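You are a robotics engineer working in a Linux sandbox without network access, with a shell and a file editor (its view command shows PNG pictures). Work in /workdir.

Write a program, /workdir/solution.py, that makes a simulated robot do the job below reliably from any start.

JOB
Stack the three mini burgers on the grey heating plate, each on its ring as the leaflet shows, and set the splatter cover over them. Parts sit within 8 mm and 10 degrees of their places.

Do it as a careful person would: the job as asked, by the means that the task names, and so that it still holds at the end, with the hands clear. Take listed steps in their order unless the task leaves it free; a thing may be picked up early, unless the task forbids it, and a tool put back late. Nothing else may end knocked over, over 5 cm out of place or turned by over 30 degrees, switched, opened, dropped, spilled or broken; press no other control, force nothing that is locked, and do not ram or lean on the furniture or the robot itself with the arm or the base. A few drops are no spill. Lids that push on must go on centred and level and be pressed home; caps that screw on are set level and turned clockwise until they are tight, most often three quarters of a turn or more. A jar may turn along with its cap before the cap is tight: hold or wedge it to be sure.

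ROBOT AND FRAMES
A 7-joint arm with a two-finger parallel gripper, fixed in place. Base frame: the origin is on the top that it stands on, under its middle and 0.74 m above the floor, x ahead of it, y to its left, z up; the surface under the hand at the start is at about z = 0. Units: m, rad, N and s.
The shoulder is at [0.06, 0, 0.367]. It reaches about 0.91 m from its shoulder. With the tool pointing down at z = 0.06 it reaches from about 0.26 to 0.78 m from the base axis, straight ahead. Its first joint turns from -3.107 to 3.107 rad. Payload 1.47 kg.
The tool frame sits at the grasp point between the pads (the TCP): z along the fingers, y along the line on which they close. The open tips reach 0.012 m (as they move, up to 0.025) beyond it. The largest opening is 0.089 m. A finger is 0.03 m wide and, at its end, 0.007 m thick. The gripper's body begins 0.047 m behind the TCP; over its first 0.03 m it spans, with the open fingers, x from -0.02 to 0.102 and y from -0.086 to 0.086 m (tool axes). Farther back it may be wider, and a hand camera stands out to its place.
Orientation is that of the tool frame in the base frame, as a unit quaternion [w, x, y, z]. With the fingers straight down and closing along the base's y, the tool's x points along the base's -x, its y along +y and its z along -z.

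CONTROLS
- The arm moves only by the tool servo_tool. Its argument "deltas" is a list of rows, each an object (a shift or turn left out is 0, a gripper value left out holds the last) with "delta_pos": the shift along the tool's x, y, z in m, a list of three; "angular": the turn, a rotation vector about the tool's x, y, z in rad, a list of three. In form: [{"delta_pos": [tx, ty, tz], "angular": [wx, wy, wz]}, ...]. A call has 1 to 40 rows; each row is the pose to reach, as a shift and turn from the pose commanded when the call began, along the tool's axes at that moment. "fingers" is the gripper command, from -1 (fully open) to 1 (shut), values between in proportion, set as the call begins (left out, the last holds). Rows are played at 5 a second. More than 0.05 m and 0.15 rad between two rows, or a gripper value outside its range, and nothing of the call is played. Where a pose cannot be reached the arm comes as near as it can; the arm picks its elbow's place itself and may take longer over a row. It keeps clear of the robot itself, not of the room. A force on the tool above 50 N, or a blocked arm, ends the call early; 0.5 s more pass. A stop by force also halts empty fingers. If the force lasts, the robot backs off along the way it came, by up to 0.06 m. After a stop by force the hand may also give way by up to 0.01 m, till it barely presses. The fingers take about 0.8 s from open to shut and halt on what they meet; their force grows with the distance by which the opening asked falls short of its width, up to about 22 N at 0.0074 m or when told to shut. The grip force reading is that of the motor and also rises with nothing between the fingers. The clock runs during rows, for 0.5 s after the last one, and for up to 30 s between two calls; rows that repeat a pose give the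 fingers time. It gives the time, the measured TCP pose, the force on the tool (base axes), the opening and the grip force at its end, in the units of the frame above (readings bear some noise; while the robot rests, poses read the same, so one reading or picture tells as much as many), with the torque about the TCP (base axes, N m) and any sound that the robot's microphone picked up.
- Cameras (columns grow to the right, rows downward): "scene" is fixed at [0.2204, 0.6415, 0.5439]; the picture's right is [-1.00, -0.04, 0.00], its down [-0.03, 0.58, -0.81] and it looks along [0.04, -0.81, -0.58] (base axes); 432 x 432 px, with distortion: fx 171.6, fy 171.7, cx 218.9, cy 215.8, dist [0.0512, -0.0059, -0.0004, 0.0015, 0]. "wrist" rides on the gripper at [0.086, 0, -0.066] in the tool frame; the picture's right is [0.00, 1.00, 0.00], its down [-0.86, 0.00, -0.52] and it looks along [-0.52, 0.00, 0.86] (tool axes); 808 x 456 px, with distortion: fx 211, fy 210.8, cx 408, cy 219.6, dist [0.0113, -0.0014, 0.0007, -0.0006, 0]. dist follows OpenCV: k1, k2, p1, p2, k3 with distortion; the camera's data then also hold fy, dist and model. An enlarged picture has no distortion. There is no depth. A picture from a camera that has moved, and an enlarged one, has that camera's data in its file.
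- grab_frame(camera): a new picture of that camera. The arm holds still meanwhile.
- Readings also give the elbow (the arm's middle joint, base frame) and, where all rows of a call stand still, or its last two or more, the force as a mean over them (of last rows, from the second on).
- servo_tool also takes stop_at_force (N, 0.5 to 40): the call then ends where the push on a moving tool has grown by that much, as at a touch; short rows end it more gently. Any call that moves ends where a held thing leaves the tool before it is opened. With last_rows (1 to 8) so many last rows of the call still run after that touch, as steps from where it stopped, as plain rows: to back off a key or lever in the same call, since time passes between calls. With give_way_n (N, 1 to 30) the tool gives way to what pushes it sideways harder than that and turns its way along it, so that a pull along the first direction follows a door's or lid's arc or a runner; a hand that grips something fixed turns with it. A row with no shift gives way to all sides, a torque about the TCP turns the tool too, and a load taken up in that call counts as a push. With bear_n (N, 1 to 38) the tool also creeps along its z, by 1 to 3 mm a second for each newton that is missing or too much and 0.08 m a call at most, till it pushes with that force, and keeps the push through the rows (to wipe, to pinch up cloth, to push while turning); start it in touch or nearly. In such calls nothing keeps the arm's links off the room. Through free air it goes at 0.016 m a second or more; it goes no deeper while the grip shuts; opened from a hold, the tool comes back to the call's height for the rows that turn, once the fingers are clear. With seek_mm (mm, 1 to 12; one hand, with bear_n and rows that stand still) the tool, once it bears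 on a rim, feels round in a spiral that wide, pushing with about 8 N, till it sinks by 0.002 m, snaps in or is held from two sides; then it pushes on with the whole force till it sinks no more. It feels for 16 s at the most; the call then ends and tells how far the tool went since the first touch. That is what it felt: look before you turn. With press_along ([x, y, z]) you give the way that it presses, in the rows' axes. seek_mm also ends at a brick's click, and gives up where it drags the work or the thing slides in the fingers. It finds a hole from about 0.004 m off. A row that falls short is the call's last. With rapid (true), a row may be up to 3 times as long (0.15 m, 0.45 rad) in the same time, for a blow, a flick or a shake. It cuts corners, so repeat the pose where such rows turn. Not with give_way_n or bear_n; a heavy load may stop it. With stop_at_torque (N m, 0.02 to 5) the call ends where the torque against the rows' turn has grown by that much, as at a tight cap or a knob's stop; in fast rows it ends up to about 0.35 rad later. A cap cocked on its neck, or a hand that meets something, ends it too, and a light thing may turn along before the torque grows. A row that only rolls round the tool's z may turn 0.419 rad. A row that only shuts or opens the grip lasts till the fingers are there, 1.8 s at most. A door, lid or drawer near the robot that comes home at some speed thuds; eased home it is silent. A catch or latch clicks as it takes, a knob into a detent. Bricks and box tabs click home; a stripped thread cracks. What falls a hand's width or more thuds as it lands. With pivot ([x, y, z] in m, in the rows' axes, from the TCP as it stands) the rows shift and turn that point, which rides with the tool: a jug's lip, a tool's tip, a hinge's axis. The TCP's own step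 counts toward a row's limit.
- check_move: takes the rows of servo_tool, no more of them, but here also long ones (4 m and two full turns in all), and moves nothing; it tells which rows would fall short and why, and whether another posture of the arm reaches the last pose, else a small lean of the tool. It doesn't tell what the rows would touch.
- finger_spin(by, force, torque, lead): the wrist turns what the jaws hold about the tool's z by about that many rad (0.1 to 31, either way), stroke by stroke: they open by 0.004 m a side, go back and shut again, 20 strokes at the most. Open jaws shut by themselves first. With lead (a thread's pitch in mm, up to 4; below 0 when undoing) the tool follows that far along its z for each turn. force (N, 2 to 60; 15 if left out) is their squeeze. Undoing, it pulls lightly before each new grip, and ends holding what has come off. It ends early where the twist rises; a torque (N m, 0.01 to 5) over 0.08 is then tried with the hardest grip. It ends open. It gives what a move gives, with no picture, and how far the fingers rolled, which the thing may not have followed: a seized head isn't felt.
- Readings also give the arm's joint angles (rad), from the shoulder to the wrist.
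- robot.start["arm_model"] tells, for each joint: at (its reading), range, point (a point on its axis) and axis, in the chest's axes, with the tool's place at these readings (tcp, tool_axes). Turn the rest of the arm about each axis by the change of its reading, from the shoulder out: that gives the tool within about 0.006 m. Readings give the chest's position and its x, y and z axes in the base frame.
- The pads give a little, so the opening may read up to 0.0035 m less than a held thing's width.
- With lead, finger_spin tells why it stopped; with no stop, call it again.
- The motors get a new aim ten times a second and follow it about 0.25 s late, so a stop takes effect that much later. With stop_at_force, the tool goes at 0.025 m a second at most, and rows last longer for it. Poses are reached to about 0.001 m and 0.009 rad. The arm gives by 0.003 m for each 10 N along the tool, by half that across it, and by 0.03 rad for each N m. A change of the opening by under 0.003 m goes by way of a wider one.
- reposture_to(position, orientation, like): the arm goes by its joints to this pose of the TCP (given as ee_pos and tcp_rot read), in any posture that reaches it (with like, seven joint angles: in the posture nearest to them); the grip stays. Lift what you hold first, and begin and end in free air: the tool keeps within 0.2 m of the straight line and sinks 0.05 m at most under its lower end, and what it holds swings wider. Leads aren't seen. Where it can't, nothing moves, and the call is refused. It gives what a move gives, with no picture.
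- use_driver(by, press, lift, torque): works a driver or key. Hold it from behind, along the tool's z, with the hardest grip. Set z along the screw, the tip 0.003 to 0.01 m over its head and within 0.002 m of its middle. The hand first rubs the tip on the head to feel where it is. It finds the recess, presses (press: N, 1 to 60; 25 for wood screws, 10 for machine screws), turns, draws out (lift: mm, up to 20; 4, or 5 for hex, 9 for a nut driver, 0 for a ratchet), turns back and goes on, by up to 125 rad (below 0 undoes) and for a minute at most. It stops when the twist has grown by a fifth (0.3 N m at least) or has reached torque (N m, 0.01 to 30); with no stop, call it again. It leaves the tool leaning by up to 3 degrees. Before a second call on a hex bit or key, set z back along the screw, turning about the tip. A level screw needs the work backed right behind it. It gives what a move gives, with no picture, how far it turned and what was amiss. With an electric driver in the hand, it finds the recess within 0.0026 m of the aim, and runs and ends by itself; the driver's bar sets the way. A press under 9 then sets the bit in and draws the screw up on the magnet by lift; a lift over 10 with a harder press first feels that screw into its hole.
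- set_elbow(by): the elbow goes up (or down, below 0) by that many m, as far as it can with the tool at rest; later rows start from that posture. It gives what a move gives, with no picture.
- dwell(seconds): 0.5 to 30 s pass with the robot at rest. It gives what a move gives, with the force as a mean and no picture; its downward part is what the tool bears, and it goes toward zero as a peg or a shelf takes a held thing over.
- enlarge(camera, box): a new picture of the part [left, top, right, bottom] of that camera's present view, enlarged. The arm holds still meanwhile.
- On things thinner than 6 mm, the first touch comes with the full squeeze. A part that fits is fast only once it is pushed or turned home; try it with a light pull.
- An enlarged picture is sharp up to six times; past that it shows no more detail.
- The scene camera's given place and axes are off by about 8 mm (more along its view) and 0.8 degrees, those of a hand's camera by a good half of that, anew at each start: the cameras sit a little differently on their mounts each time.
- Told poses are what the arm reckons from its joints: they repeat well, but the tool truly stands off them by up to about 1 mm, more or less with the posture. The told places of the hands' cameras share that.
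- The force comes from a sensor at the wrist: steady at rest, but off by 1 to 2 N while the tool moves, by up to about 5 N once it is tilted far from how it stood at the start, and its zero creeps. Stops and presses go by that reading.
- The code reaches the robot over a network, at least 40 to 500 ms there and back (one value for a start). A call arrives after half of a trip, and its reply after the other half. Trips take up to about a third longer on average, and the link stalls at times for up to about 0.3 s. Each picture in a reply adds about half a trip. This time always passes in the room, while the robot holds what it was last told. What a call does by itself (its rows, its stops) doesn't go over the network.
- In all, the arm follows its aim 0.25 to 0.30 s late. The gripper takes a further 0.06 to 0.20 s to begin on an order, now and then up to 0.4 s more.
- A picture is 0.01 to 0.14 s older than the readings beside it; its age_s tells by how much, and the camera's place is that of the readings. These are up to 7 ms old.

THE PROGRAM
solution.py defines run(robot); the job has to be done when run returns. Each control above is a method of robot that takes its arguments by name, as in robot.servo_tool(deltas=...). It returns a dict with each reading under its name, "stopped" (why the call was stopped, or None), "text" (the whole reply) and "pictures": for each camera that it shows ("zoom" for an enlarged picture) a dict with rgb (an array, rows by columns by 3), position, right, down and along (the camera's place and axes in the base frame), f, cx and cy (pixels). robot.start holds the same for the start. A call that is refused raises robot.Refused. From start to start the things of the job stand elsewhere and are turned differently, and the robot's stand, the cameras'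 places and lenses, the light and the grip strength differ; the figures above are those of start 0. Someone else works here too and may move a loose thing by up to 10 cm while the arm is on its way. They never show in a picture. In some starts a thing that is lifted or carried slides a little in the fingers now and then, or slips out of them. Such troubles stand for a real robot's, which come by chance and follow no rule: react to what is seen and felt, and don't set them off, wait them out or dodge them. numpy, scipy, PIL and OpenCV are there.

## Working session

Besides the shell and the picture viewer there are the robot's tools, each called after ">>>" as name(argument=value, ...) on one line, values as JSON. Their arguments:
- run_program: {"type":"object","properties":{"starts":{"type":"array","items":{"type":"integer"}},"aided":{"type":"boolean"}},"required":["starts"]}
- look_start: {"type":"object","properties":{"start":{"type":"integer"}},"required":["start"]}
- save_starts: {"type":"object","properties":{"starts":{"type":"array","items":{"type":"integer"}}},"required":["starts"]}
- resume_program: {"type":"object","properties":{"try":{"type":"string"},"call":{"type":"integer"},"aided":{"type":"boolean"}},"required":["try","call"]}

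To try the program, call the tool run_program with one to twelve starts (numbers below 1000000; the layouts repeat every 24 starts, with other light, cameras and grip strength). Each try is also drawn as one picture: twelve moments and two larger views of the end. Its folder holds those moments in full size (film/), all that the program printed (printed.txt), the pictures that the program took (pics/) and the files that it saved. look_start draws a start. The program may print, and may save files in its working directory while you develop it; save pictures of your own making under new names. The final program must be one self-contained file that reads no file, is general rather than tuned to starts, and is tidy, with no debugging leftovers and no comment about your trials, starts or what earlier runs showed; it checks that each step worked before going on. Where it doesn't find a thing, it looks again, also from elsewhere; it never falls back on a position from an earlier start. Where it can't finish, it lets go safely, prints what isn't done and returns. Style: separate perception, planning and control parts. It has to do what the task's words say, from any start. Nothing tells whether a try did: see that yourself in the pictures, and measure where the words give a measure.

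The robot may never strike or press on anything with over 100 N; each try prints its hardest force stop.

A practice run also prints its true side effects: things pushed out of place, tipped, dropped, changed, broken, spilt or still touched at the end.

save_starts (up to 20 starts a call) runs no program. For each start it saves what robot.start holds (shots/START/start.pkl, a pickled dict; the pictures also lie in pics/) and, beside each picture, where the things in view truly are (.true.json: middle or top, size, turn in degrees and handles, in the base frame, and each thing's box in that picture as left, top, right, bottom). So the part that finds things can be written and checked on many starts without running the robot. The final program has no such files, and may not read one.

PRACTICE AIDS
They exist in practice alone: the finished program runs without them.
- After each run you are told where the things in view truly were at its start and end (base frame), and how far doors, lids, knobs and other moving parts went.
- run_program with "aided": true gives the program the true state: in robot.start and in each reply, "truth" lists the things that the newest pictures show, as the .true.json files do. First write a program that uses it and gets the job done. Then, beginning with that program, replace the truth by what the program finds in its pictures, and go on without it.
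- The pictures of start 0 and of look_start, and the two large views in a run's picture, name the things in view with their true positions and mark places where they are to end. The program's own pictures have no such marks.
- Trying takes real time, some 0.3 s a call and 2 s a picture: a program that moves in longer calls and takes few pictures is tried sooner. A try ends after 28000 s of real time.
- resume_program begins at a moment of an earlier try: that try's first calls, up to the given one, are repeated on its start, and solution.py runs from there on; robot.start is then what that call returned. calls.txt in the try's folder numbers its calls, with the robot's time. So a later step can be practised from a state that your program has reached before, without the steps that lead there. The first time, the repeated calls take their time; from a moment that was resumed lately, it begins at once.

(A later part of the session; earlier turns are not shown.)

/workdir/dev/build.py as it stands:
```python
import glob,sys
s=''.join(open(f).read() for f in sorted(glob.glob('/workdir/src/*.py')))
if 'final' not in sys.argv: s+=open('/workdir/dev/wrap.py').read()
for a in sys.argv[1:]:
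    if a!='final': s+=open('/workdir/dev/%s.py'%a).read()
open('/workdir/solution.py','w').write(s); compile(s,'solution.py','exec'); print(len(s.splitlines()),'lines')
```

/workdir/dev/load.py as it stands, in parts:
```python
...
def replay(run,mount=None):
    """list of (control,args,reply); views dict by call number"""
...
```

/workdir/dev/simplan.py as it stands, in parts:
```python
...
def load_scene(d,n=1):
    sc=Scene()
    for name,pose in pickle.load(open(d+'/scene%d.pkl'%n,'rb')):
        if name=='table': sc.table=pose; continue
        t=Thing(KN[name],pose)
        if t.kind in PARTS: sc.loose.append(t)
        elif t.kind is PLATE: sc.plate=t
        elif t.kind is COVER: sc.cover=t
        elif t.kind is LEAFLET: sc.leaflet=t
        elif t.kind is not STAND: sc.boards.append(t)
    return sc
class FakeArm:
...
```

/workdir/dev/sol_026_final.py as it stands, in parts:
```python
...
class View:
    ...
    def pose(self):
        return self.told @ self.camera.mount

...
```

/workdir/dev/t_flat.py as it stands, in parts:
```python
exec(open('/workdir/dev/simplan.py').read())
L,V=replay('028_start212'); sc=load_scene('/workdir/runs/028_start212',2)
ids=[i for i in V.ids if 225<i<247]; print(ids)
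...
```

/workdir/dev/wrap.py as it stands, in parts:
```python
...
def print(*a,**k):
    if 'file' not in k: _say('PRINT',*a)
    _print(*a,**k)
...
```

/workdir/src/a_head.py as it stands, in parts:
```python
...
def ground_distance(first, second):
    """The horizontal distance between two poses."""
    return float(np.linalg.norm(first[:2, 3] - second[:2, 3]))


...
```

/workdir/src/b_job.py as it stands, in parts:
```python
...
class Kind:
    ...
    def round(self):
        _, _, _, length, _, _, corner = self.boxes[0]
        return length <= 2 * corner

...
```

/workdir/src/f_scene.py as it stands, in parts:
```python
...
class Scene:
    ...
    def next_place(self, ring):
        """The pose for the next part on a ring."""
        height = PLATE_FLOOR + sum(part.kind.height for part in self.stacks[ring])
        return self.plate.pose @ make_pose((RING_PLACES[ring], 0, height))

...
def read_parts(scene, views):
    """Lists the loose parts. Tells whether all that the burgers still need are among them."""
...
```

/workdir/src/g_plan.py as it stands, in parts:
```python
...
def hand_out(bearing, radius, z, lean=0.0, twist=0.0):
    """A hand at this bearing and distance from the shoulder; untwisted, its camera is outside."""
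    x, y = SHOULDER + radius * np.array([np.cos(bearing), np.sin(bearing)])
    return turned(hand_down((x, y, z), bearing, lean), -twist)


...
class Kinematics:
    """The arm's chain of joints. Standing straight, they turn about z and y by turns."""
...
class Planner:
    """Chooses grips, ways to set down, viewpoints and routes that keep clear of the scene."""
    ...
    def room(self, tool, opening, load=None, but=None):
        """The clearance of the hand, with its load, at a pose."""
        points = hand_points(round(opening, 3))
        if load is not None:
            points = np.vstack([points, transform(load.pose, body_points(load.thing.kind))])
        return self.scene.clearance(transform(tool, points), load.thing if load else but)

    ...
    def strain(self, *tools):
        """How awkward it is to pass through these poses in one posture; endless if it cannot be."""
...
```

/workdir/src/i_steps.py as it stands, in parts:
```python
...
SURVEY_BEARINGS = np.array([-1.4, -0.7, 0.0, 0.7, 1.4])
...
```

```bash
cd /workdir && sed -i 's/^    return sc$/    sc.walls=walls_round(sc.table)\n    return sc/' dev/simplan.py && cat > dev/t_flat2.py <<'EOF'
exec(open('/workdir/dev/simplan.py').read())
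L,V=replay('028_start212'); sc=load_scene('/workdir/runs/028_start212',2)
print([(t.kind.name,t.pose[:3,3].round(3)) for t in sc.loose])
print(sc.walls)
ids=[i for i in V.ids if 225<i<247]; print(ids)
views=[V[i] for i in ids]
# rebuild the stacks
loose=list(sc.loose)
for r in range(3):
    st=sorted([t for t in loose if ground_distance(t.pose,sc.next_place(r))<0.02],key=lambda t:t.pose[2,3]); sc.stacks[r]=st
print([[t.kind.name for t in s] for s in sc.stacks])
t0=time.time(); print(read_parts(sc,views),time.time()-t0)
print([(t.kind.name,t.pose[:3,3].round(3)) for t in sc.loose])
EOF
python dev/t_flat2.py; nproc; ls runs/*/scene1.pkl | wc -l
```

```text
[('cheddar square', array([ 0.415, -0.159,  0.018])), ('tomato slice', array([ 0.293, -0.064,  0.01 ])), ('patty', array([ 0.123, -0.227, -0.   ])), ('bun top', array([0.238, 0.604, 0.01 ])), ('bun top', array([0.538, 0.65 , 0.   ])), ('bun top', array([0.46 , 0.545, 0.   ])), ('bun base', array([0.287, 0.343, 0.006])), ('patty', array([0.287, 0.344, 0.022])), ('bun base', array([0.286, 0.257, 0.006])), ('patty', array([0.285, 0.257, 0.022])), ('cheddar square', array([0.285, 0.259, 0.034])), ('bun base', array([0.283, 0.17 , 0.006])), ('chicken fillet', array([0.285, 0.17 , 0.022])), ('onion ring', array([0.284, 0.172, 0.037]))]
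[[ 0.     1.     0.56 ]
 [-1.     0.     0.778]
 [ 0.    -1.     1.048]]
[228, 230, 232, 234, 236, 240, 242, 244, 246]
[['bun base', 'patty'], ['bun base', 'patty', 'cheddar square'], ['bun base', 'chicken fillet', 'onion ring']]
True 1.758559226989746
[('cheddar square', array([ 0.415, -0.158,  0.018])), ('tomato slice', array([ 0.293, -0.064,  0.01 ])), ('patty', array([ 0.123, -0.227, -0.   ])), ('bun top', array([0.238, 0.604, 0.01 ])), ('bun top', array([ 0.538,  0.65 , -0.   ])), ('bun top', array([0.46 , 0.545, 0.   ])), ('cheddar square', array([ 0.147,  0.337, -0.   ]))]
2
112
```

```bash
cd /workdir && cat > dev/t_walls.py <<'EOF'
exec(open('/workdir/dev/simplan.py').read())
by={}
for d in sorted(glob.glob('/workdir/runs/*_start*')):
    if os.path.exists(d+'/scene1.pkl'):
        by.setdefault(int(d.split('start')[1])%24,[]).append(d)
class R: start=pickle.load(open('/workdir/shots/0/start.pkl','rb'))
K=Kinematics(R.start)
open('/tmp/layouts.txt','w').write('\n'.join(os.path.basename(by[l][-1]) for l in sorted(by)))
for l in sorted(by):
  for d in by[l][-2:]:
    try: sc=load_scene(d)
    except Exception as e: print(d,e); continue
    P=Planner(K,sc)
    ok=''
    for radius,z,lean,twist in ((0.44,0.39,0.45,0),(0.28, 0.24, 0.0, -1.5), (0.58, 0.36, 0.5, 0.0)):
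        ok+=''.join('+' if P.room(hand_out(b,radius,z,lean,twist),.089)>0.02 and P.strain(hand_out(b,radius,z,lean,twist))<np.inf else '-' for b in SURVEY_BEARINGS)+' '
    m=min((sc.walls[:,:2]@t.pose[:2,3]+sc.walls[:,2]).min() for t in sc.loose+[sc.cover])
    print(l,os.path.basename(d),[(int(round(np.degrees(np.arctan2(w[1],w[0])))),round(float(w[2]),2)) for w in sc.walls],ok,'nearest part %.3f'%m)
EOF
python dev/t_walls.py
```

```text
0 024_start120 [(90, 1.0), (180, 0.78), (-90, 0.6)] +++++ +-+++ ++++-  nearest part 0.222
0 028_start216 [(90, 1.0), (180, 0.78), (-90, 0.61)] +++++ +-+++ ++++-  nearest part 0.222
1 024_start121 [(90, 1.0), (180, 0.78), (-90, 0.6)] +++++ +-+++ ++++-  nearest part 0.188
1 028_start217 [(90, 1.0), (180, 0.78), (-90, 0.61)] +++++ +-+++ ++++-  nearest part 0.187
2 022_start50 [(90, 0.95), (180, 0.78), (-90, 0.66)] +++++ +-+++ ++++-  nearest part 0.289
2 028_start218 [(90, 0.95), (-180, 0.78), (-90, 0.65)] +++++ +-+++ ++++-  nearest part 0.290
3 025_start147 [(90, 0.75), (180, 0.78), (-90, 0.85)] +++++ +-+++ +++++  nearest part 0.222
3 028_start219 [(90, 0.75), (180, 0.78), (-90, 0.85)] +++++ +-+++ +++++  nearest part 0.223
4 025_start148 [(90, 0.85), (180, 0.78), (-90, 0.75)] +++++ +-+++ +++++  nearest part 0.257
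4 028_start220 [(90, 0.85), (180, 0.78), (-90, 0.75)] +++++ +-+++ +++++  nearest part 0.258
5 025_start149 [(90, 1.04), (180, 0.78), (-90, 0.56)] +++++ +-+++ ++++-  nearest part 0.259
5 028_start221 [(90, 1.05), (180, 0.78), (-90, 0.56)] +++++ +-+++ ++++-  nearest part 0.258
6 021_start102 [(90, 0.94), (180, 0.78), (-90, 0.65)] +++++ +-+++ ++++-  nearest part 0.217
6 025_start150 [(90, 0.95), (-180, 0.78), (-90, 0.65)] +++++ +-+++ ++++-  nearest part 0.214
7 020_start79 [(135, 0.95), (-135, 0.78), (-45, 0.65)] +++++ +-+++ +++++  nearest part 0.238
7 024_start127 [(135, 0.95), (-135, 0.78), (-45, 0.65)] +++++ +-+++ +++++  nearest part 0.240
8 022_start56 [(90, 1.0), (180, 0.78), (-90, 0.61)] +++++ +-+++ ++++-  nearest part 0.229
8 025_start152 [(90, 1.0), (180, 0.78), (-90, 0.6)] +++++ +-+++ ++++-  nearest part 0.232
9 021_start105 [(90, 1.0), (180, 0.78), (-90, 0.6)] +++++ +-+++ ++++-  nearest part 0.242
9 025_start153 [(90, 1.0), (180, 0.78), (-90, 0.6)] +++++ +-+++ ++++-  nearest part 0.242
10 019_start58 [(90, 1.04), (180, 0.78), (-90, 0.56)] +++++ +-+++ ++++-  nearest part 0.252
10 025_start154 [(90, 1.04), (180, 0.78), (-90, 0.56)] +++++ +-+++ ++++-  nearest part 0.252
11 021_start59 [(135, 0.95), (-135, 0.78), (-45, 0.65)] +++++ +-+++ +++++  nearest part 0.222
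11 022_start59 [(135, 0.95), (-135, 0.78), (-45, 0.65)] +++++ +-+++ +++++  nearest part 0.225
12 022_start60 [(90, 1.0), (180, 0.78), (-90, 0.6)] +++++ +-+++ ++++-  nearest part 0.247
12 024_start132 [(90, 1.0), (180, 0.78), (-90, 0.61)] +++++ +-+++ ++++-  nearest part 0.244
13 022_start109 [(90, 0.85), (180, 0.78), (-90, 0.75)] +++++ +-+++ +++++  nearest part 0.214
13 025_start157 [(90, 0.85), (180, 0.78), (-90, 0.75)] +++++ +-+++ +++++  nearest part 0.214
14 024_start110 [(90, 0.85), (180, 0.78), (-90, 0.75)] +++++ +-+++ +++++  nearest part 0.178
14 024_start134 [(90, 0.85), (180, 0.78), (-90, 0.75)] +++++ +-+++ +++++  nearest part 0.177
15 022_start111 [(90, 0.66), (180, 0.78), (-90, 0.95)] +++++ +-+++ -++++  nearest part 0.207
15 025_start159 [(90, 0.66), (180, 0.78), (-90, 0.95)] +++++ +-+++ -++++  nearest part 0.204
16 028_start208 [(90, 0.76), (180, 0.78), (-90, 0.85)] +++++ +-+++ +++++  nearest part 0.246
16 028_start232 [(90, 0.76), (180, 0.78), (-90, 0.86)] +++++ +-+++ +++++  nearest part 0.248
17 024_start113 [(90, 1.0), (180, 0.78), (-90, 0.6)] +++++ +-+++ ++++-  nearest part 0.299
17 024_start137 [(90, 1.0), (180, 0.78), (-90, 0.6)] +++++ +-+++ ++++-  nearest part 0.300
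18 012_start42 [(90, 0.66), (180, 0.78), (-90, 0.95)] +++++ +-+++ -++++  nearest part 0.138
18 022_start114 [(90, 0.66), (180, 0.78), (-90, 0.95)] +++++ +-+++ -++++  nearest part 0.138
19 019_start67 [(90, 0.95), (-180, 0.78), (-90, 0.65)] +++++ +-+++ ++++-  nearest part 0.188
19 025_start163 [(90, 0.95), (180, 0.78), (-90, 0.66)] +++++ +-+++ ++++-  nearest part 0.189
20 024_start140 [(90, 0.56), (180, 0.78), (-90, 1.05)] +++++ +-+++ -++++  nearest part 0.244
20 028_start212 [(90, 0.56), (180, 0.78), (-90, 1.04)] +++++ +-+++ -++++  nearest part 0.240
21 025_start165 [(90, 0.95), (-180, 0.78), (-90, 0.65)] +++++ +-+++ ++++-  nearest part 0.267
21 028_start213 [(90, 0.95), (180, 0.78), (-90, 0.66)] +++++ +-+++ ++++-  nearest part 0.267
22 024_start142 [(90, 0.66), (180, 0.78), (-90, 0.95)] +++++ +-+++ -++++  nearest part 0.227
22 028_start214 [(90, 0.66), (180, 0.78), (-90, 0.95)] +++++ +-+++ -++++  nearest part 0.227
23 025_start167 [(90, 0.66), (180, 0.78), (-90, 0.95)] +++++ +-+++ -++++  nearest part 0.285
23 028_start215 [(90, 0.66), (180, 0.78), (-90, 0.95)] +++++ +-+++ -++++  nearest part 0.285
```

```bash
cd /workdir && (cat /tmp/layouts.txt; echo) | xargs -P 2 -n 12 python dev/simplan.py > /tmp/simplan.out 2>&1 &
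sleep 570; cat /tmp/simplan.out
```

```text
028_start216 moves 16 covered True cpu 42
028_start217 moves 17 covered True cpu 43
028_start218 moves 18 covered True cpu 64
028_start219 moves 17 covered True cpu 59
028_start220 moves 17 covered True cpu 38
028_start221 moves 18 covered True cpu 18
025_start150 moves 17 covered True cpu 63
024_start127 moves 17 covered True cpu 20
025_start152 moves 17 covered True cpu 27
025_start153 moves 17 covered True cpu 31
025_start154 moves 17 covered True cpu 24
022_start59 moves 18 covered True cpu 47
```

```bash
cd /workdir && sleep 60; cat /tmp/simplan.out; ps aux | grep simplan | head -5
```

```text
028_start216 moves 16 covered True cpu 42
028_start217 moves 17 covered True cpu 43
028_start218 moves 18 covered True cpu 64
028_start219 moves 17 covered True cpu 59
028_start220 moves 17 covered True cpu 38
028_start221 moves 18 covered True cpu 18
025_start150 moves 17 covered True cpu 63
024_start127 moves 17 covered True cpu 20
025_start152 moves 17 covered True cpu 27
025_start153 moves 17 covered True cpu 31
025_start154 moves 17 covered True cpu 24
022_start59 moves 18 covered True cpu 47
024_start132 moves 17 covered True cpu 36
025_start157 moves 16 covered True cpu 60
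024_start134 moves 17 covered True cpu 77
025_start159 moves 16 covered True cpu 39
028_start232 moves 17 covered True cpu 87
024_start137 moves 16 covered True cpu 27
022_start114 moves 17 covered True cpu 66
025_start163 moves 17 covered True cpu 34
028_start212 moves 16 covered True cpu 34
028_start213 moves 18 covered True cpu 27
028_start214 moves 17 covered True cpu 31
028_start215 moves 16 covered True cpu 53
agent    10058  0.0  0.0   4320  2616 ?        S    05:00   0:00 grep simplan
```

```bash
cd /workdir && python dev/build.py && cp -r src dev/src_029
```

```text
2086 lines
```

>>> run_program(starts=[324,325,326,327,328,329,330,331,332,333,334,335], aided=true)

```text
start 324: the program ran to its end; ended at 489 s after 349 calls; force stops 0; side effects: none; picture: runs/029_start324/film.png
truly, at the start (base frame, m): heating plate middle [0.293, -0.212, 0.007], turned -92.0 degrees; mini bun base middle [0.283, -0.144, 0.014], turned -130.0 degrees; mini patty middle [0.115, -0.598, 0.006], turned -174.0 degrees; cheddar square middle [0.414, -0.608, 0.02], turned -90.0 degrees; tomato slice middle [0.393, -0.736, 0.005], turned 73.0 degrees; mini bun top middle [0.383, 0.163, 0.022], turned -123.0 degrees; mini bun base middle [0.325, 0.305, 0.008], turned 47.0 degrees; mini patty middle [0.063, -0.415, 0.006], turned 4.0 degrees; cheddar square middle [0.414, -0.52, 0.02], turned -90.0 degrees; mini patty middle [0.176, -0.333, 0.006], turned 76.0 degrees; mini bun top middle [0.454, 0.044, 0.012], turned -144.0 degrees; mini bun base middle [0.268, 0.018, 0.018], turned -149.0 degrees; chicken fillet middle [0.266, -0.325, 0.016], turned -170.0 degrees; onion ring middle [0.533, -0.654, 0.006], turned -146.0 degrees; cheddar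 square middle [0.414, -0.432, 0.02], turned -90.0 degrees; mini bun top middle [0.489, 0.251, 0.012], turned -103.0 degrees
truly, at the end (base frame, m): heating plate middle [0.293, -0.212, 0.007], turned -92.0 degrees; mini bun base middle [0.297, -0.126, 0.014], turned -147.0 degrees; mini patty middle [0.292, -0.211, 0.044], turned -116.0 degrees; cheddar square middle [0.29, -0.298, 0.051], turned -89.0 degrees; mini bun top middle [0.293, -0.212, 0.062], turned 145.0 degrees; mini bun base middle [0.291, -0.299, 0.014], turned -45.0 degrees; mini patty middle [0.296, -0.126, 0.028], turned 61.0 degrees; cheddar square middle [0.295, -0.125, 0.036], turned -2.0 degrees; mini patty middle [0.292, -0.211, 0.028], turned 73.0 degrees; mini bun top middle [0.296, -0.126, 0.059], turned -174.0 degrees; mini bun base middle [0.293, -0.211, 0.014], turned 151.0 degrees; chicken fillet middle [0.289, -0.298, 0.029], turned 115.0 degrees; cheddar square middle [0.293, -0.212, 0.036], turned 0.0 degrees; mini bun top middle [0.289, -0.298, 0.065], turned 179.0 degrees; splatter cover middle [0.294, -0.212, 0.057], turned -91.0 degrees; leaflet middle [0.637, -0.271, 0.133], turned -96.0 degrees
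Done: the three burgers are stacked and covered.

start 325: the program ran to its end; ended at 494 s after 327 calls; force stops 0; side effects: none; picture: runs/029_start325/film.png
truly, at the start (base frame, m): heating plate middle [0.273, -0.05, 0.007], turned -90.0 degrees; mini bun base middle [0.387, 0.031, 0.008], turned 92.0 degrees; mini patty middle [0.119, -0.435, 0.006], turned 106.0 degrees; cheddar square middle [0.414, -0.458, 0.02], turned -90.0 degrees; tomato slice middle [0.327, -0.293, 0.015], turned -64.0 degrees; mini bun top middle [0.251, 0.215, 0.022], turned 48.0 degrees; mini bun base middle [0.157, 0.386, 0.018], turned 20.0 degrees; mini patty middle [0.129, -0.275, 0.006], turned 81.0 degrees; cheddar square middle [0.414, -0.37, 0.02], turned -90.0 degrees; mini patty middle [0.564, -0.266, 0.006], turned -4.0 degrees; mini bun top middle [0.5, 0.24, 0.012], turned -15.0 degrees; mini bun base middle [0.159, 0.195, 0.018], turned -77.0 degrees; chicken fillet middle [0.153, -0.18, 0.008], turned 29.0 degrees; onion ring middle [0.408, -0.167, 0.006], turned -81.0 degrees; cheddar square middle [0.414, -0.282, 0.02], turned -90.0 degrees; mini bun top middle [0.292, 0.421, 0.018], turned -121.0 degrees
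truly, at the end (base frame, m): heating plate middle [0.273, -0.05, 0.007], turned -90.0 degrees; mini bun base middle [0.271, 0.035, 0.014], turned 93.0 degrees; mini patty middle [0.273, -0.05, 0.044], turned 152.0 degrees; cheddar square middle [0.273, -0.137, 0.051], turned -1.0 degrees; mini bun top middle [0.273, 0.036, 0.059], turned -58.0 degrees; mini bun base middle [0.273, -0.137, 0.014], turned -85.0 degrees; mini patty middle [0.273, -0.049, 0.028], turned 141.0 degrees; cheddar square middle [0.273, 0.036, 0.036], turned 0.0 degrees; mini bun top middle [0.273, -0.05, 0.062], turned -136.0 degrees; mini bun base middle [0.273, -0.051, 0.014], turned -136.0 degrees; chicken fillet middle [0.274, -0.137, 0.029], turned 88.0 degrees; cheddar square middle [0.274, -0.051, 0.036], turned 3.0 degrees; mini bun top middle [0.273, -0.136, 0.065], turned -161.0 degrees; splatter cover middle [0.272, -0.05, 0.057], turned -90.0 degrees; leaflet middle [0.67, 0.018, 0.133], turned -91.0 degrees; fillings board middle [0.328, -0.37, 0.009], turned -90.0 degrees
Done: the three burgers are stacked and covered.

start 326: the program ran to its end; ended at 568 s after 355 calls; force stops 0; side effects: none; picture: runs/029_start326/film.png
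truly, at the start (base frame, m): heating plate middle [0.263, -0.053, 0.007], turned -92.0 degrees; mini bun base middle [0.268, -0.074, 0.014], turned -117.0 degrees; mini patty middle [0.457, -0.551, 0.006], turned 16.0 degrees; cheddar square middle [0.414, -0.458, 0.02], turned -90.0 degrees; tomato slice middle [0.126, -0.478, 0.005], turned -134.0 degrees; mini bun top middle [0.224, 0.319, 0.022], turned -147.0 degrees; mini bun base middle [0.384, 0.413, 0.008], turned -56.0 degrees; mini patty middle [0.289, -0.382, 0.016], turned 169.0 degrees; cheddar square middle [0.414, -0.37, 0.02], turned -90.0 degrees; mini patty middle [0.298, -0.232, 0.016], turned -63.0 degrees; mini bun top middle [0.171, 0.402, 0.022], turned -9.0 degrees; mini bun base middle [0.16, 0.185, 0.018], turned 103.0 degrees; chicken fillet middle [0.122, -0.256, 0.008], turned -11.0 degrees; onion ring middle [0.601, -0.343, 0.006], turned 10.0 degrees; cheddar square middle [0.414, -0.282, 0.02], turned -90.0 degrees; mini bun top middle [0.432, 0.32, 0.012], turned -16.0 degrees
truly, at the end (base frame, m): heating plate middle [0.263, -0.053, 0.007], turned -92.0 degrees; mini bun base middle [0.264, -0.053, 0.014], turned -134.0 degrees; mini patty middle [0.263, -0.054, 0.044], turned 117.0 degrees; mini bun top middle [0.267, 0.033, 0.059], turned -150.0 degrees; mini bun base middle [0.262, -0.14, 0.014], turned -118.0 degrees; mini patty middle [0.267, 0.033, 0.028], turned -118.0 degrees; mini patty middle [0.263, -0.052, 0.028], turned -6.0 degrees; mini bun top middle [0.26, -0.139, 0.065], turned -130.0 degrees; mini bun base middle [0.268, 0.031, 0.014], turned 41.0 degrees; chicken fillet middle [0.262, -0.141, 0.029], turned 2.0 degrees; cheddar square middle [0.265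, -0.053, 0.036], turned -2.0 degrees; mini bun top middle [0.264, -0.053, 0.062], turned -17.0 degrees; splatter cover middle [0.264, -0.053, 0.057], turned -92.0 degrees; leaflet middle [0.642, 0.042, 0.133], turned -95.0 degrees; fillings board middle [0.328, -0.37, 0.009], turned -90.0 degrees
Done: the three burgers are stacked and covered.

start 327: the program ran to its end; ended at 1007 s after 508 calls; force stops 0; side effects: none; picture: runs/029_start327/film.png
truly, at the start (base frame, m): heating plate middle [0.282, 0.141, 0.007], turned -96.0 degrees; mini bun base middle [0.175, 0.562, 0.018], turned 151.0 degrees; mini patty middle [0.575, -0.187, 0.006], turned -135.0 degrees; cheddar square middle [0.414, -0.258, 0.02], turned -90.0 degrees; tomato slice middle [0.269, -0.157, 0.015], turned -19.0 degrees; mini bun top middle [0.469, 0.588, 0.012], turned 173.0 degrees; mini bun base middle [0.097, 0.416, 0.018], turned -41.0 degrees; mini patty middle [0.431, -0.399, 0.006], turned -112.0 degrees; cheddar square middle [0.414, -0.17, 0.02], turned -90.0 degrees; mini patty middle [0.233, -0.37, 0.006], turned 86.0 degrees; mini bun top middle [0.387, 0.552, 0.012], turned -173.0 degrees; mini bun base middle [0.192, 0.401, 0.018], turned 18.0 degrees; chicken fillet middle [0.328, -0.082, 0.018], turned -90.0 degrees; cheddar square middle [0.414, -0.082, 0.02], turned -90.0 degrees; mini bun top middle [0.451, 0.467, 0.012], turned 175.0 degrees; splatter cover middle [0.452, 0.178, 0.051], turned -103.0 degrees
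truly, at the end (base frame, m): heating plate middle [0.282, 0.141, 0.007], turned -96.0 degrees; mini bun base middle [0.273, 0.056, 0.014], turned 133.0 degrees; mini patty middle [0.282, 0.142, 0.028], turned -112.0 degrees; cheddar square middle [0.274, 0.056, 0.051], turned -8.0 degrees; tomato slice middle [0.292, 0.228, 0.042], turned 79.0 degrees; mini bun top middle [0.37, 0.106, 0.018], turned 119.0 degrees; mini bun base middle [0.282, 0.141, 0.014], turned -91.0 degrees; mini patty middle [0.281, 0.141, 0.044], turned -12.0 degrees; cheddar square middle [0.29, 0.227, 0.036], turned 85.0 degrees; mini patty middle [0.29, 0.226, 0.028], turned -160.0 degrees; mini bun top middle [0.282, 0.142, 0.062], turned -159.0 degrees; mini bun base middle [0.29, 0.226, 0.014], turned -17.0 degrees; chicken fillet middle [0.273, 0.055, 0.029], turned -52.0 degrees; onion ring middle [0.273, 0.055, 0.043], turned 103.0 degrees; cheddar square middle [0.282, 0.141, 0.036], turned -6.0 degrees; mini bun top middle [0.29, 0.225, 0.059], turned -160.0 degrees
Trouble: the bun top is not in the hand.
Trouble: the bun top is not in the hand.
Trouble: no part for the next step can be found or gripped.
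Trouble: there is no way to grip the bun top.
Trouble: there is no way to grip the bun top.
Trouble: the bun top is not where it was.
Trouble: there is no way to grip the bun top.
Trouble: there is no way to grip the bun top.
Trouble: there is no way to grip the bun top.
Trouble: there is no way to grip the bun top.
Not done: burger 3 lacks bun top.
Not done: the cover is not in its place.

start 328: the program ran to its end; ended at 813 s after 425 calls; force stops 0; side effects: none; picture: runs/029_start328/film.png
truly, at the start (base frame, m): heating plate middle [0.242, 0.061, 0.007], turned -93.0 degrees; mini bun base middle [0.269, 0.56, 0.008], turned -75.0 degrees; mini patty middle [0.533, -0.425, 0.006], turned 137.0 degrees; cheddar square middle [0.414, -0.358, 0.02], turned -90.0 degrees; tomato slice middle [0.288, -0.334, 0.015], turned 146.0 degrees; mini bun top middle [0.511, 0.294, 0.012], turned 106.0 degrees; mini bun base middle [0.226, 0.093, 0.014], turned 132.0 degrees; mini patty middle [0.237, -0.039, 0.012], turned 77.0 degrees; cheddar square middle [0.414, -0.27, 0.02], turned -90.0 degrees; mini patty middle [0.11, -0.405, 0.006], turned 13.0 degrees; mini bun top middle [0.221, 0.366, 0.022], turned -122.0 degrees; mini bun base middle [0.169, 0.496, 0.018], turned 121.0 degrees; chicken fillet middle [0.203, -0.258, 0.018], turned -112.0 degrees; onion ring middle [0.507, -0.257, 0.006], turned -50.0 degrees; cheddar square middle [0.414, -0.182, 0.02], turned -90.0 degrees; mini bun top middle [0.428, 0.442, 0.012], turned -107.0 degrees
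truly, at the end (base frame, m): heating plate middle [0.242, 0.061, 0.007], turned -93.0 degrees; mini bun base middle [0.237, -0.026, 0.014], turned -152.0 degrees; mini patty middle [0.242, 0.06, 0.044], turned -106.0 degrees; cheddar square middle [0.239, -0.025, 0.051], turned -4.0 degrees; mini bun top middle [0.242, 0.059, 0.062], turned 118.0 degrees; mini bun base middle [0.243, 0.062, 0.014], turned 158.0 degrees; mini patty middle [0.243, 0.061, 0.028], turned -165.0 degrees; cheddar square middle [0.247, 0.147, 0.036], turned 84.0 degrees; mini patty middle [0.247, 0.146, 0.028], turned 145.0 degrees; mini bun top middle [0.249, 0.147, 0.059], turned -155.0 degrees; mini bun base middle [0.249, 0.147, 0.014], turned 89.0 degrees; chicken fillet middle [0.237, -0.026, 0.029], turned -146.0 degrees; cheddar square middle [0.244, 0.06, 0.036], turned -3.0 degrees; mini bun top middle [0.237, -0.025, 0.065], turned -110.0 degrees; splatter cover middle [0.243, 0.061, 0.057], turned -94.0 degrees; leaflet middle [0.665, 0.03, 0.133], turned -93.0 degrees
Trouble: the cheddar square met something on its way down.
Done: the three burgers are stacked and covered.

start 329: the program ran to its end; ended at 445 s after 323 calls; force stops 0; side effects: none; picture: runs/029_start329/film.png
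truly, at the start (base frame, m): heating plate middle [0.294, -0.207, 0.007], turned -84.0 degrees; mini bun base middle [0.163, -0.018, 0.017], turned -100.0 degrees; mini patty middle [0.117, -0.501, 0.006], turned -105.0 degrees; cheddar square middle [0.414, -0.608, 0.02], turned -90.0 degrees; tomato slice middle [0.322, -0.437, 0.015], turned -91.0 degrees; mini bun top middle [0.422, 0.192, 0.012], turned 143.0 degrees; mini bun base middle [0.259, 0.014, 0.018], turned 73.0 degrees; mini patty middle [0.081, -0.25, 0.006], turned -179.0 degrees; cheddar square middle [0.414, -0.52, 0.02], turned -90.0 degrees; mini patty middle [0.165, -0.275, 0.006], turned 12.0 degrees; mini bun top middle [0.246, 0.093, 0.022], turned -99.0 degrees; mini bun base middle [0.297, 0.304, 0.008], turned -65.0 degrees; chicken fillet middle [0.217, -0.517, 0.018], turned 90.0 degrees; onion ring middle [0.142, -0.606, 0.006], turned 167.0 degrees; cheddar square middle [0.414, -0.432, 0.02], turned -90.0 degrees; mini bun top middle [0.474, 0.027, 0.012], turned 177.0 degrees
truly, at the end (base frame, m): heating plate middle [0.294, -0.207, 0.007], turned -84.0 degrees; mini bun base middle [0.295, -0.209, 0.014], turned -168.0 degrees; mini patty middle [0.294, -0.206, 0.044], turned -23.0 degrees; cheddar square middle [0.302, -0.288, 0.051], turned -87.0 degrees; tomato slice middle [0.286, -0.122, 0.042], turned -57.0 degrees; mini bun top middle [0.302, -0.293, 0.065], turned 58.0 degrees; mini bun base middle [0.286, -0.122, 0.014], turned 63.0 degrees; mini patty middle [0.284, -0.121, 0.028], turned -113.0 degrees; cheddar square middle [0.285, -0.121, 0.036], turned 8.0 degrees; mini patty middle [0.294, -0.206, 0.028], turned 48.0 degrees; mini bun top middle [0.286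, -0.122, 0.059], turned -141.0 degrees; mini bun base middle [0.303, -0.294, 0.014], turned -149.0 degrees; chicken fillet middle [0.303, -0.291, 0.029], turned 111.0 degrees; cheddar square middle [0.295, -0.207, 0.036], turned 6.0 degrees; mini bun top middle [0.294, -0.207, 0.062], turned 107.0 degrees; splatter cover middle [0.294, -0.208, 0.057], turned -84.0 degrees
Done: the three burgers are stacked and covered.

start 330: the program ran to its end; ended at 728 s after 481 calls; force stops 0; side effects: none; picture: runs/029_start330/film.png
truly, at the start (base frame, m): heating plate middle [0.25, 0.136, 0.007], turned -97.0 degrees; mini bun base middle [0.41, 0.641, 0.008], turned 17.0 degrees; mini patty middle [0.326, -0.204, 0.016], turned -123.0 degrees; cheddar square middle [0.414, -0.258, 0.02], turned -90.0 degrees; tomato slice middle [0.225, 0.029, 0.011], turned 61.0 degrees; mini bun top middle [0.265, 0.384, 0.022], turned -10.0 degrees; mini bun base middle [0.284, 0.199, 0.016], turned 33.0 degrees; mini patty middle [0.135, -0.192, 0.006], turned -70.0 degrees; cheddar square middle [0.414, -0.17, 0.02], turned -90.0 degrees; mini patty middle [0.368, -0.371, 0.006], turned 90.0 degrees; mini bun top middle [0.439, 0.398, 0.012], turned -157.0 degrees; mini bun base middle [0.427, 0.538, 0.008], turned 8.0 degrees; chicken fillet middle [0.217, -0.183, 0.018], turned -171.0 degrees; onion ring middle [0.641, -0.132, 0.006], turned 23.0 degrees; cheddar square middle [0.414, -0.082, 0.02], turned -90.0 degrees; mini bun top middle [0.242, 0.489, 0.022], turned -78.0 degrees
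truly, at the end (base frame, m): heating plate middle [0.25, 0.136, 0.007], turned -97.0 degrees; mini bun base middle [0.241, 0.051, 0.014], turned -8.0 degrees; mini patty middle [0.259, 0.221, 0.028], turned 5.0 degrees; cheddar square middle [0.243, 0.05, 0.051], turned -6.0 degrees; tomato slice middle [0.261, 0.223, 0.042], turned 66.0 degrees; mini bun top middle [0.259, 0.221, 0.059], turned -33.0 degrees; mini bun base middle [0.26, 0.222, 0.014], turned 100.0 degrees; mini patty middle [0.25, 0.137, 0.028], turned 43.0 degrees; cheddar square middle [0.26, 0.223, 0.036], turned 79.0 degrees; mini patty middle [0.251, 0.136, 0.044], turned -173.0 degrees; mini bun top middle [0.25, 0.136, 0.062], turned -147.0 degrees; mini bun base middle [0.25, 0.137, 0.014], turned -16.0 degrees; chicken fillet middle [0.239, 0.051, 0.029], turned -58.0 degrees; onion ring middle [0.24, 0.05, 0.043], turned 91.0 degrees; cheddar square middle [0.25, 0.136, 0.036], turned -10.0 degrees; mini bun top middle [0.241, 0.049, 0.065], turned -144.0 degrees
Trouble: the hand does not get where it should.
Done: the three burgers are stacked and covered.

start 331: the program ran to its end; ended at 515 s after 352 calls; force stops 0; side effects: none; picture: runs/029_start331/film.png
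truly, at the start (base frame, m): heating plate middle [0.293, -0.142, 0.007], turned -91.0 degrees; mini bun base middle [0.289, -0.093, 0.014], turned 3.0 degrees; mini patty middle [0.592, -0.55, 0.006], turned 66.0 degrees; cheddar square middle [0.414, -0.558, 0.02], turned -90.0 degrees; tomato slice middle [0.311, -0.241, 0.011], turned 97.0 degrees; mini bun top middle [0.282, 0.166, 0.022], turned -144.0 degrees; mini bun base middle [0.357, 0.218, 0.018], turned -88.0 degrees; mini patty middle [0.044, -0.375, 0.006], turned 159.0 degrees; cheddar square middle [0.414, -0.47, 0.02], turned -90.0 degrees; mini patty middle [0.276, -0.693, 0.006], turned -52.0 degrees; mini bun top middle [0.435, 0.068, 0.012], turned -49.0 degrees; mini bun base middle [0.269, 0.067, 0.018], turned 120.0 degrees; chicken fillet middle [0.242, -0.348, 0.018], turned 59.0 degrees; onion ring middle [0.29, -0.444, 0.016], turned 46.0 degrees; cheddar square middle [0.414, -0.382, 0.02], turned -90.0 degrees; mini bun top middle [0.285, 0.318, 0.022], turned -59.0 degrees
truly, at the end (base frame, m): heating plate middle [0.293, -0.142, 0.007], turned -91.0 degrees; mini bun base middle [0.294, -0.056, 0.014], turned 48.0 degrees; mini patty middle [0.294, -0.058, 0.028], turned 66.0 degrees; cheddar square middle [0.291, -0.229, 0.051], turned 0.0 degrees; mini bun top middle [0.293, -0.142, 0.062], turned 155.0 degrees; mini bun base middle [0.291, -0.229, 0.014], turned -166.0 degrees; mini patty middle [0.292, -0.142, 0.028], turned -136.0 degrees; cheddar square middle [0.294, -0.056, 0.036], turned 2.0 degrees; mini patty middle [0.293, -0.141, 0.044], turned -68.0 degrees; mini bun top middle [0.295, -0.057, 0.059], turned -50.0 degrees; mini bun base middle [0.292,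 -0.144, 0.014], turned 29.0 degrees; chicken fillet middle [0.292, -0.229, 0.029], turned 58.0 degrees; cheddar square middle [0.293, -0.142, 0.036], turned 0.0 degrees; mini bun top middle [0.291, -0.229, 0.065], turned -165.0 degrees; splatter cover middle [0.291, -0.142, 0.057], turned -91.0 degrees; leaflet middle [0.64, -0.127, 0.133], turned -99.0 degrees
Done: the three burgers are stacked and covered.

start 332: the program ran to its end; ended at 586 s after 336 calls; force stops 0; side effects: none; picture: runs/029_start332/film.png
truly, at the start (base frame, m): heating plate middle [0.285, 0.257, 0.007], turned -91.0 degrees; mini bun base middle [0.294, 0.349, 0.014], turned 51.0 degrees; mini patty middle [0.203, -0.137, 0.016], turned 105.0 degrees; cheddar square middle [0.414, -0.158, 0.02], turned -90.0 degrees; tomato slice middle [0.293, -0.063, 0.015], turned 62.0 degrees; mini bun top middle [0.238, 0.603, 0.022], turned 53.0 degrees; mini bun base middle [0.223, 0.461, 0.018], turned -95.0 degrees; mini patty middle [0.123, -0.225, 0.006], turned -74.0 degrees; cheddar square middle [0.414, -0.07, 0.02], turned -90.0 degrees; mini patty middle [0.243, 0.05, 0.016], turned -22.0 degrees; mini bun top middle [0.46, 0.544, 0.012], turned 92.0 degrees; mini bun base middle [0.257, 0.782, 0.008], turned -148.0 degrees; chicken fillet middle [0.13, 0.272, 0.008], turned 153.0 degrees; onion ring middle [0.332, -0.186, 0.016], turned 39.0 degrees; cheddar square middle [0.414, 0.018, 0.02], turned -90.0 degrees; mini bun top middle [0.538, 0.649, 0.012], turned -164.0 degrees
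truly, at the end (base frame, m): heating plate middle [0.285, 0.257, 0.007], turned -91.0 degrees; cheddar square middle [0.283, 0.167, 0.051], turned 92.0 degrees; mini bun top middle [0.286, 0.342, 0.059], turned 37.0 degrees; mini bun base middle [0.285, 0.257, 0.014], turned -125.0 degrees; mini patty middle [0.284, 0.256, 0.044], turned 60.0 degrees; cheddar square middle [0.286, 0.341, 0.036], turned 86.0 degrees; mini patty middle [0.285, 0.257, 0.028], turned 23.0 degrees; mini bun top middle [0.285, 0.257, 0.062], turned 61.0 degrees; mini bun base middle [0.284, 0.168, 0.014], turned -119.0 degrees; chicken fillet middle [0.279, 0.172, 0.029], turned 77.0 degrees; onion ring middle [0.281, 0.171, 0.043], turned 98.0 degrees; cheddar square middle [0.284, 0.256, 0.036], turned -91.0 degrees; mini bun top middle [0.284, 0.169, 0.065], turned -90.0 degrees; splatter cover middle [0.285, 0.256, 0.057], turned -91.0 degrees; leaflet middle [0.661, 0.238, 0.133], turned -92.0 degrees; bun board middle [0.308, 0.57, 0.005], turned -90.0 degrees
Done: the three burgers are stacked and covered.

start 333: the program ran to its end; ended at 562 s after 391 calls; force stops 0; side effects: none; picture: runs/029_start333/film.png
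truly, at the start (base frame, m): heating plate middle [0.273, -0.15, 0.007], turned -90.0 degrees; mini bun base middle [0.309, 0.366, 0.008], turned 173.0 degrees; mini patty middle [0.083, -0.401, 0.006], turned 50.0 degrees; cheddar square middle [0.414, -0.558, 0.02], turned -90.0 degrees; tomato slice middle [0.1, -0.209, 0.005], turned -35.0 degrees; mini bun top middle [0.251, -0.054, 0.02], turned -144.0 degrees; mini bun base middle [0.202, 0.225, 0.018], turned -55.0 degrees; mini patty middle [0.268, -0.437, 0.016], turned 5.0 degrees; cheddar square middle [0.414, -0.47, 0.02], turned -90.0 degrees; mini patty middle [0.511, -0.472, 0.006], turned 125.0 degrees; mini bun top middle [0.321, 0.122, 0.022], turned 6.0 degrees; mini bun base middle [0.481, 0.099, 0.008], turned -84.0 degrees; chicken fillet middle [0.262, -0.199, 0.014], turned 145.0 degrees; onion ring middle [0.276, -0.358, 0.016], turned 24.0 degrees; cheddar square middle [0.414, -0.382, 0.02], turned -90.0 degrees; mini bun top middle [0.467, 0.194, 0.012], turned 117.0 degrees
truly, at the end (base frame, m): heating plate middle [0.273, -0.15, 0.007], turned -90.0 degrees; mini bun base middle [0.274, -0.236, 0.014], turned 69.0 degrees; mini patty middle [0.274, -0.062, 0.028], turned 126.0 degrees; cheddar square middle [0.273, -0.237, 0.051], turned -91.0 degrees; mini bun top middle [0.272, -0.237, 0.065], turned -172.0 degrees; mini bun base middle [0.274, -0.151, 0.014], turned -146.0 degrees; mini patty middle [0.276, -0.151, 0.028], turned 34.0 degrees; cheddar square middle [0.274, -0.065, 0.036], turned 0.0 degrees; mini patty middle [0.272, -0.151, 0.044], turned 154.0 degrees; mini bun top middle [0.273, -0.064, 0.059], turned -99.0 degrees; mini bun base middle [0.275, -0.065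, 0.014], turned -130.0 degrees; chicken fillet middle [0.273, -0.235, 0.029], turned 130.0 degrees; cheddar square middle [0.274, -0.15, 0.036], turned 1.0 degrees; mini bun top middle [0.273, -0.151, 0.062], turned 12.0 degrees; splatter cover middle [0.274, -0.152, 0.057], turned -90.0 degrees; leaflet middle [0.645, -0.158, 0.133], turned -88.0 degrees
Trouble: the splatter cover is not where it was.
Done: the three burgers are stacked and covered.

start 334: the program ran to its end; ended at 572 s after 361 calls; force stops 0; side effects: none; picture: runs/029_start334/film.png
truly, at the start (base frame, m): heating plate middle [0.288, 0.156, 0.007], turned -85.0 degrees; mini bun base middle [0.16, 0.065, 0.008], turned 107.0 degrees; mini patty middle [0.2, -0.037, 0.016], turned -118.0 degrees; cheddar square middle [0.414, -0.258, 0.02], turned -90.0 degrees; tomato slice middle [0.551, -0.105, 0.005], turned -95.0 degrees; mini bun top middle [0.3, 0.269, 0.02], turned -113.0 degrees; mini bun base middle [0.147, 0.648, 0.018], turned 91.0 degrees; mini patty middle [0.057, -0.263, 0.006], turned -101.0 degrees; cheddar square middle [0.414, -0.17, 0.02], turned -90.0 degrees; mini patty middle [0.139, -0.352, 0.006], turned -170.0 degrees; mini bun top middle [0.141, 0.43, 0.022], turned -132.0 degrees; mini bun base middle [0.413, 0.539, 0.008], turned 37.0 degrees; chicken fillet middle [0.236, -0.199, 0.018], turned -13.0 degrees; onion ring middle [0.331, -0.089, 0.016], turned 162.0 degrees; cheddar square middle [0.414, -0.082, 0.02], turned -90.0 degrees; mini bun top middle [0.288, 0.42, 0.018], turned 70.0 degrees
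truly, at the end (base frame, m): heating plate middle [0.288, 0.156, 0.007], turned -85.0 degrees; mini bun base middle [0.296, 0.071, 0.014], turned 172.0 degrees; mini patty middle [0.288, 0.156, 0.028], turned -67.0 degrees; cheddar square middle [0.295, 0.07, 0.051], turned 3.0 degrees; tomato slice middle [0.281, 0.242, 0.042], turned -29.0 degrees; mini bun top middle [0.279, 0.242, 0.059], turned -20.0 degrees; mini bun base middle [0.287, 0.156, 0.014], turned 36.0 degrees; mini patty middle [0.278, 0.24, 0.028], turned 39.0 degrees; cheddar square middle [0.28, 0.241, 0.036], turned 6.0 degrees; mini patty middle [0.286, 0.155, 0.044], turned -45.0 degrees; mini bun top middle [0.296, 0.07, 0.065], turned 173.0 degrees; mini bun base middle [0.281, 0.242, 0.014], turned 12.0 degrees; chicken fillet middle [0.296, 0.071, 0.029], turned 53.0 degrees; cheddar square middle [0.287, 0.157, 0.036], turned 3.0 degrees; mini bun top middle [0.287, 0.156, 0.062], turned 104.0 degrees; splatter cover middle [0.288, 0.156, 0.057], turned -85.0 degrees
Done: the three burgers are stacked and covered.

start 335: the program ran to its end; ended at 569 s after 353 calls; force stops 0; side effects: none; picture: runs/029_start335/film.png
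truly, at the start (base frame, m): heating plate middle [0.238, 0.155, 0.007], turned -98.0 degrees; mini bun base middle [0.262, 0.187, 0.014], turned -160.0 degrees; mini patty middle [0.115, -0.32, 0.006], turned 99.0 degrees; cheddar square middle [0.414, -0.258, 0.02], turned -90.0 degrees; tomato slice middle [0.33, -0.228, 0.015], turned 149.0 degrees; mini bun top middle [0.295, 0.635, 0.018], turned 129.0 degrees; mini bun base middle [0.42, 0.46, 0.008], turned -65.0 degrees; mini patty middle [0.297, -0.362, 0.006], turned 129.0 degrees; cheddar square middle [0.414, -0.17, 0.02], turned -90.0 degrees; mini patty middle [0.208, -0.099, 0.016], turned -122.0 degrees; mini bun top middle [0.48, 0.365, 0.012], turned 147.0 degrees; mini bun base middle [0.16, 0.425, 0.018], turned 32.0 degrees; chicken fillet middle [0.314, -0.059, 0.018], turned 44.0 degrees; onion ring middle [0.493, -0.225, 0.006], turned -1.0 degrees; cheddar square middle [0.414, -0.082, 0.02], turned -90.0 degrees; mini bun top middle [0.15, 0.583, 0.022], turned -76.0 degrees
truly, at the end (base frame, m): heating plate middle [0.238, 0.155, 0.007], turned -98.0 degrees; mini bun base middle [0.238, 0.154, 0.014], turned -123.0 degrees; mini patty middle [0.249, 0.238, 0.028], turned -134.0 degrees; cheddar square middle [0.225, 0.069, 0.051], turned 82.0 degrees; mini bun top middle [0.226, 0.069, 0.065], turned 124.0 degrees; mini bun base middle [0.226, 0.069, 0.014], turned -87.0 degrees; mini patty middle [0.239, 0.155, 0.044], turned -135.0 degrees; cheddar square middle [0.249, 0.24, 0.036], turned -10.0 degrees; mini patty middle [0.238, 0.154, 0.028], turned -26.0 degrees; mini bun top middle [0.25, 0.24, 0.059], turned 155.0 degrees; mini bun base middle [0.25, 0.24, 0.014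], turned -5.0 degrees; chicken fillet middle [0.227, 0.069, 0.029], turned 97.0 degrees; onion ring middle [0.226, 0.069, 0.043], turned 51.0 degrees; cheddar square middle [0.238, 0.155, 0.036], turned 85.0 degrees; mini bun top middle [0.238, 0.154, 0.062], turned -83.0 degrees; splatter cover middle [0.238, 0.155, 0.057], turned 82.0 degrees
Done: the three burgers are stacked and covered.
```

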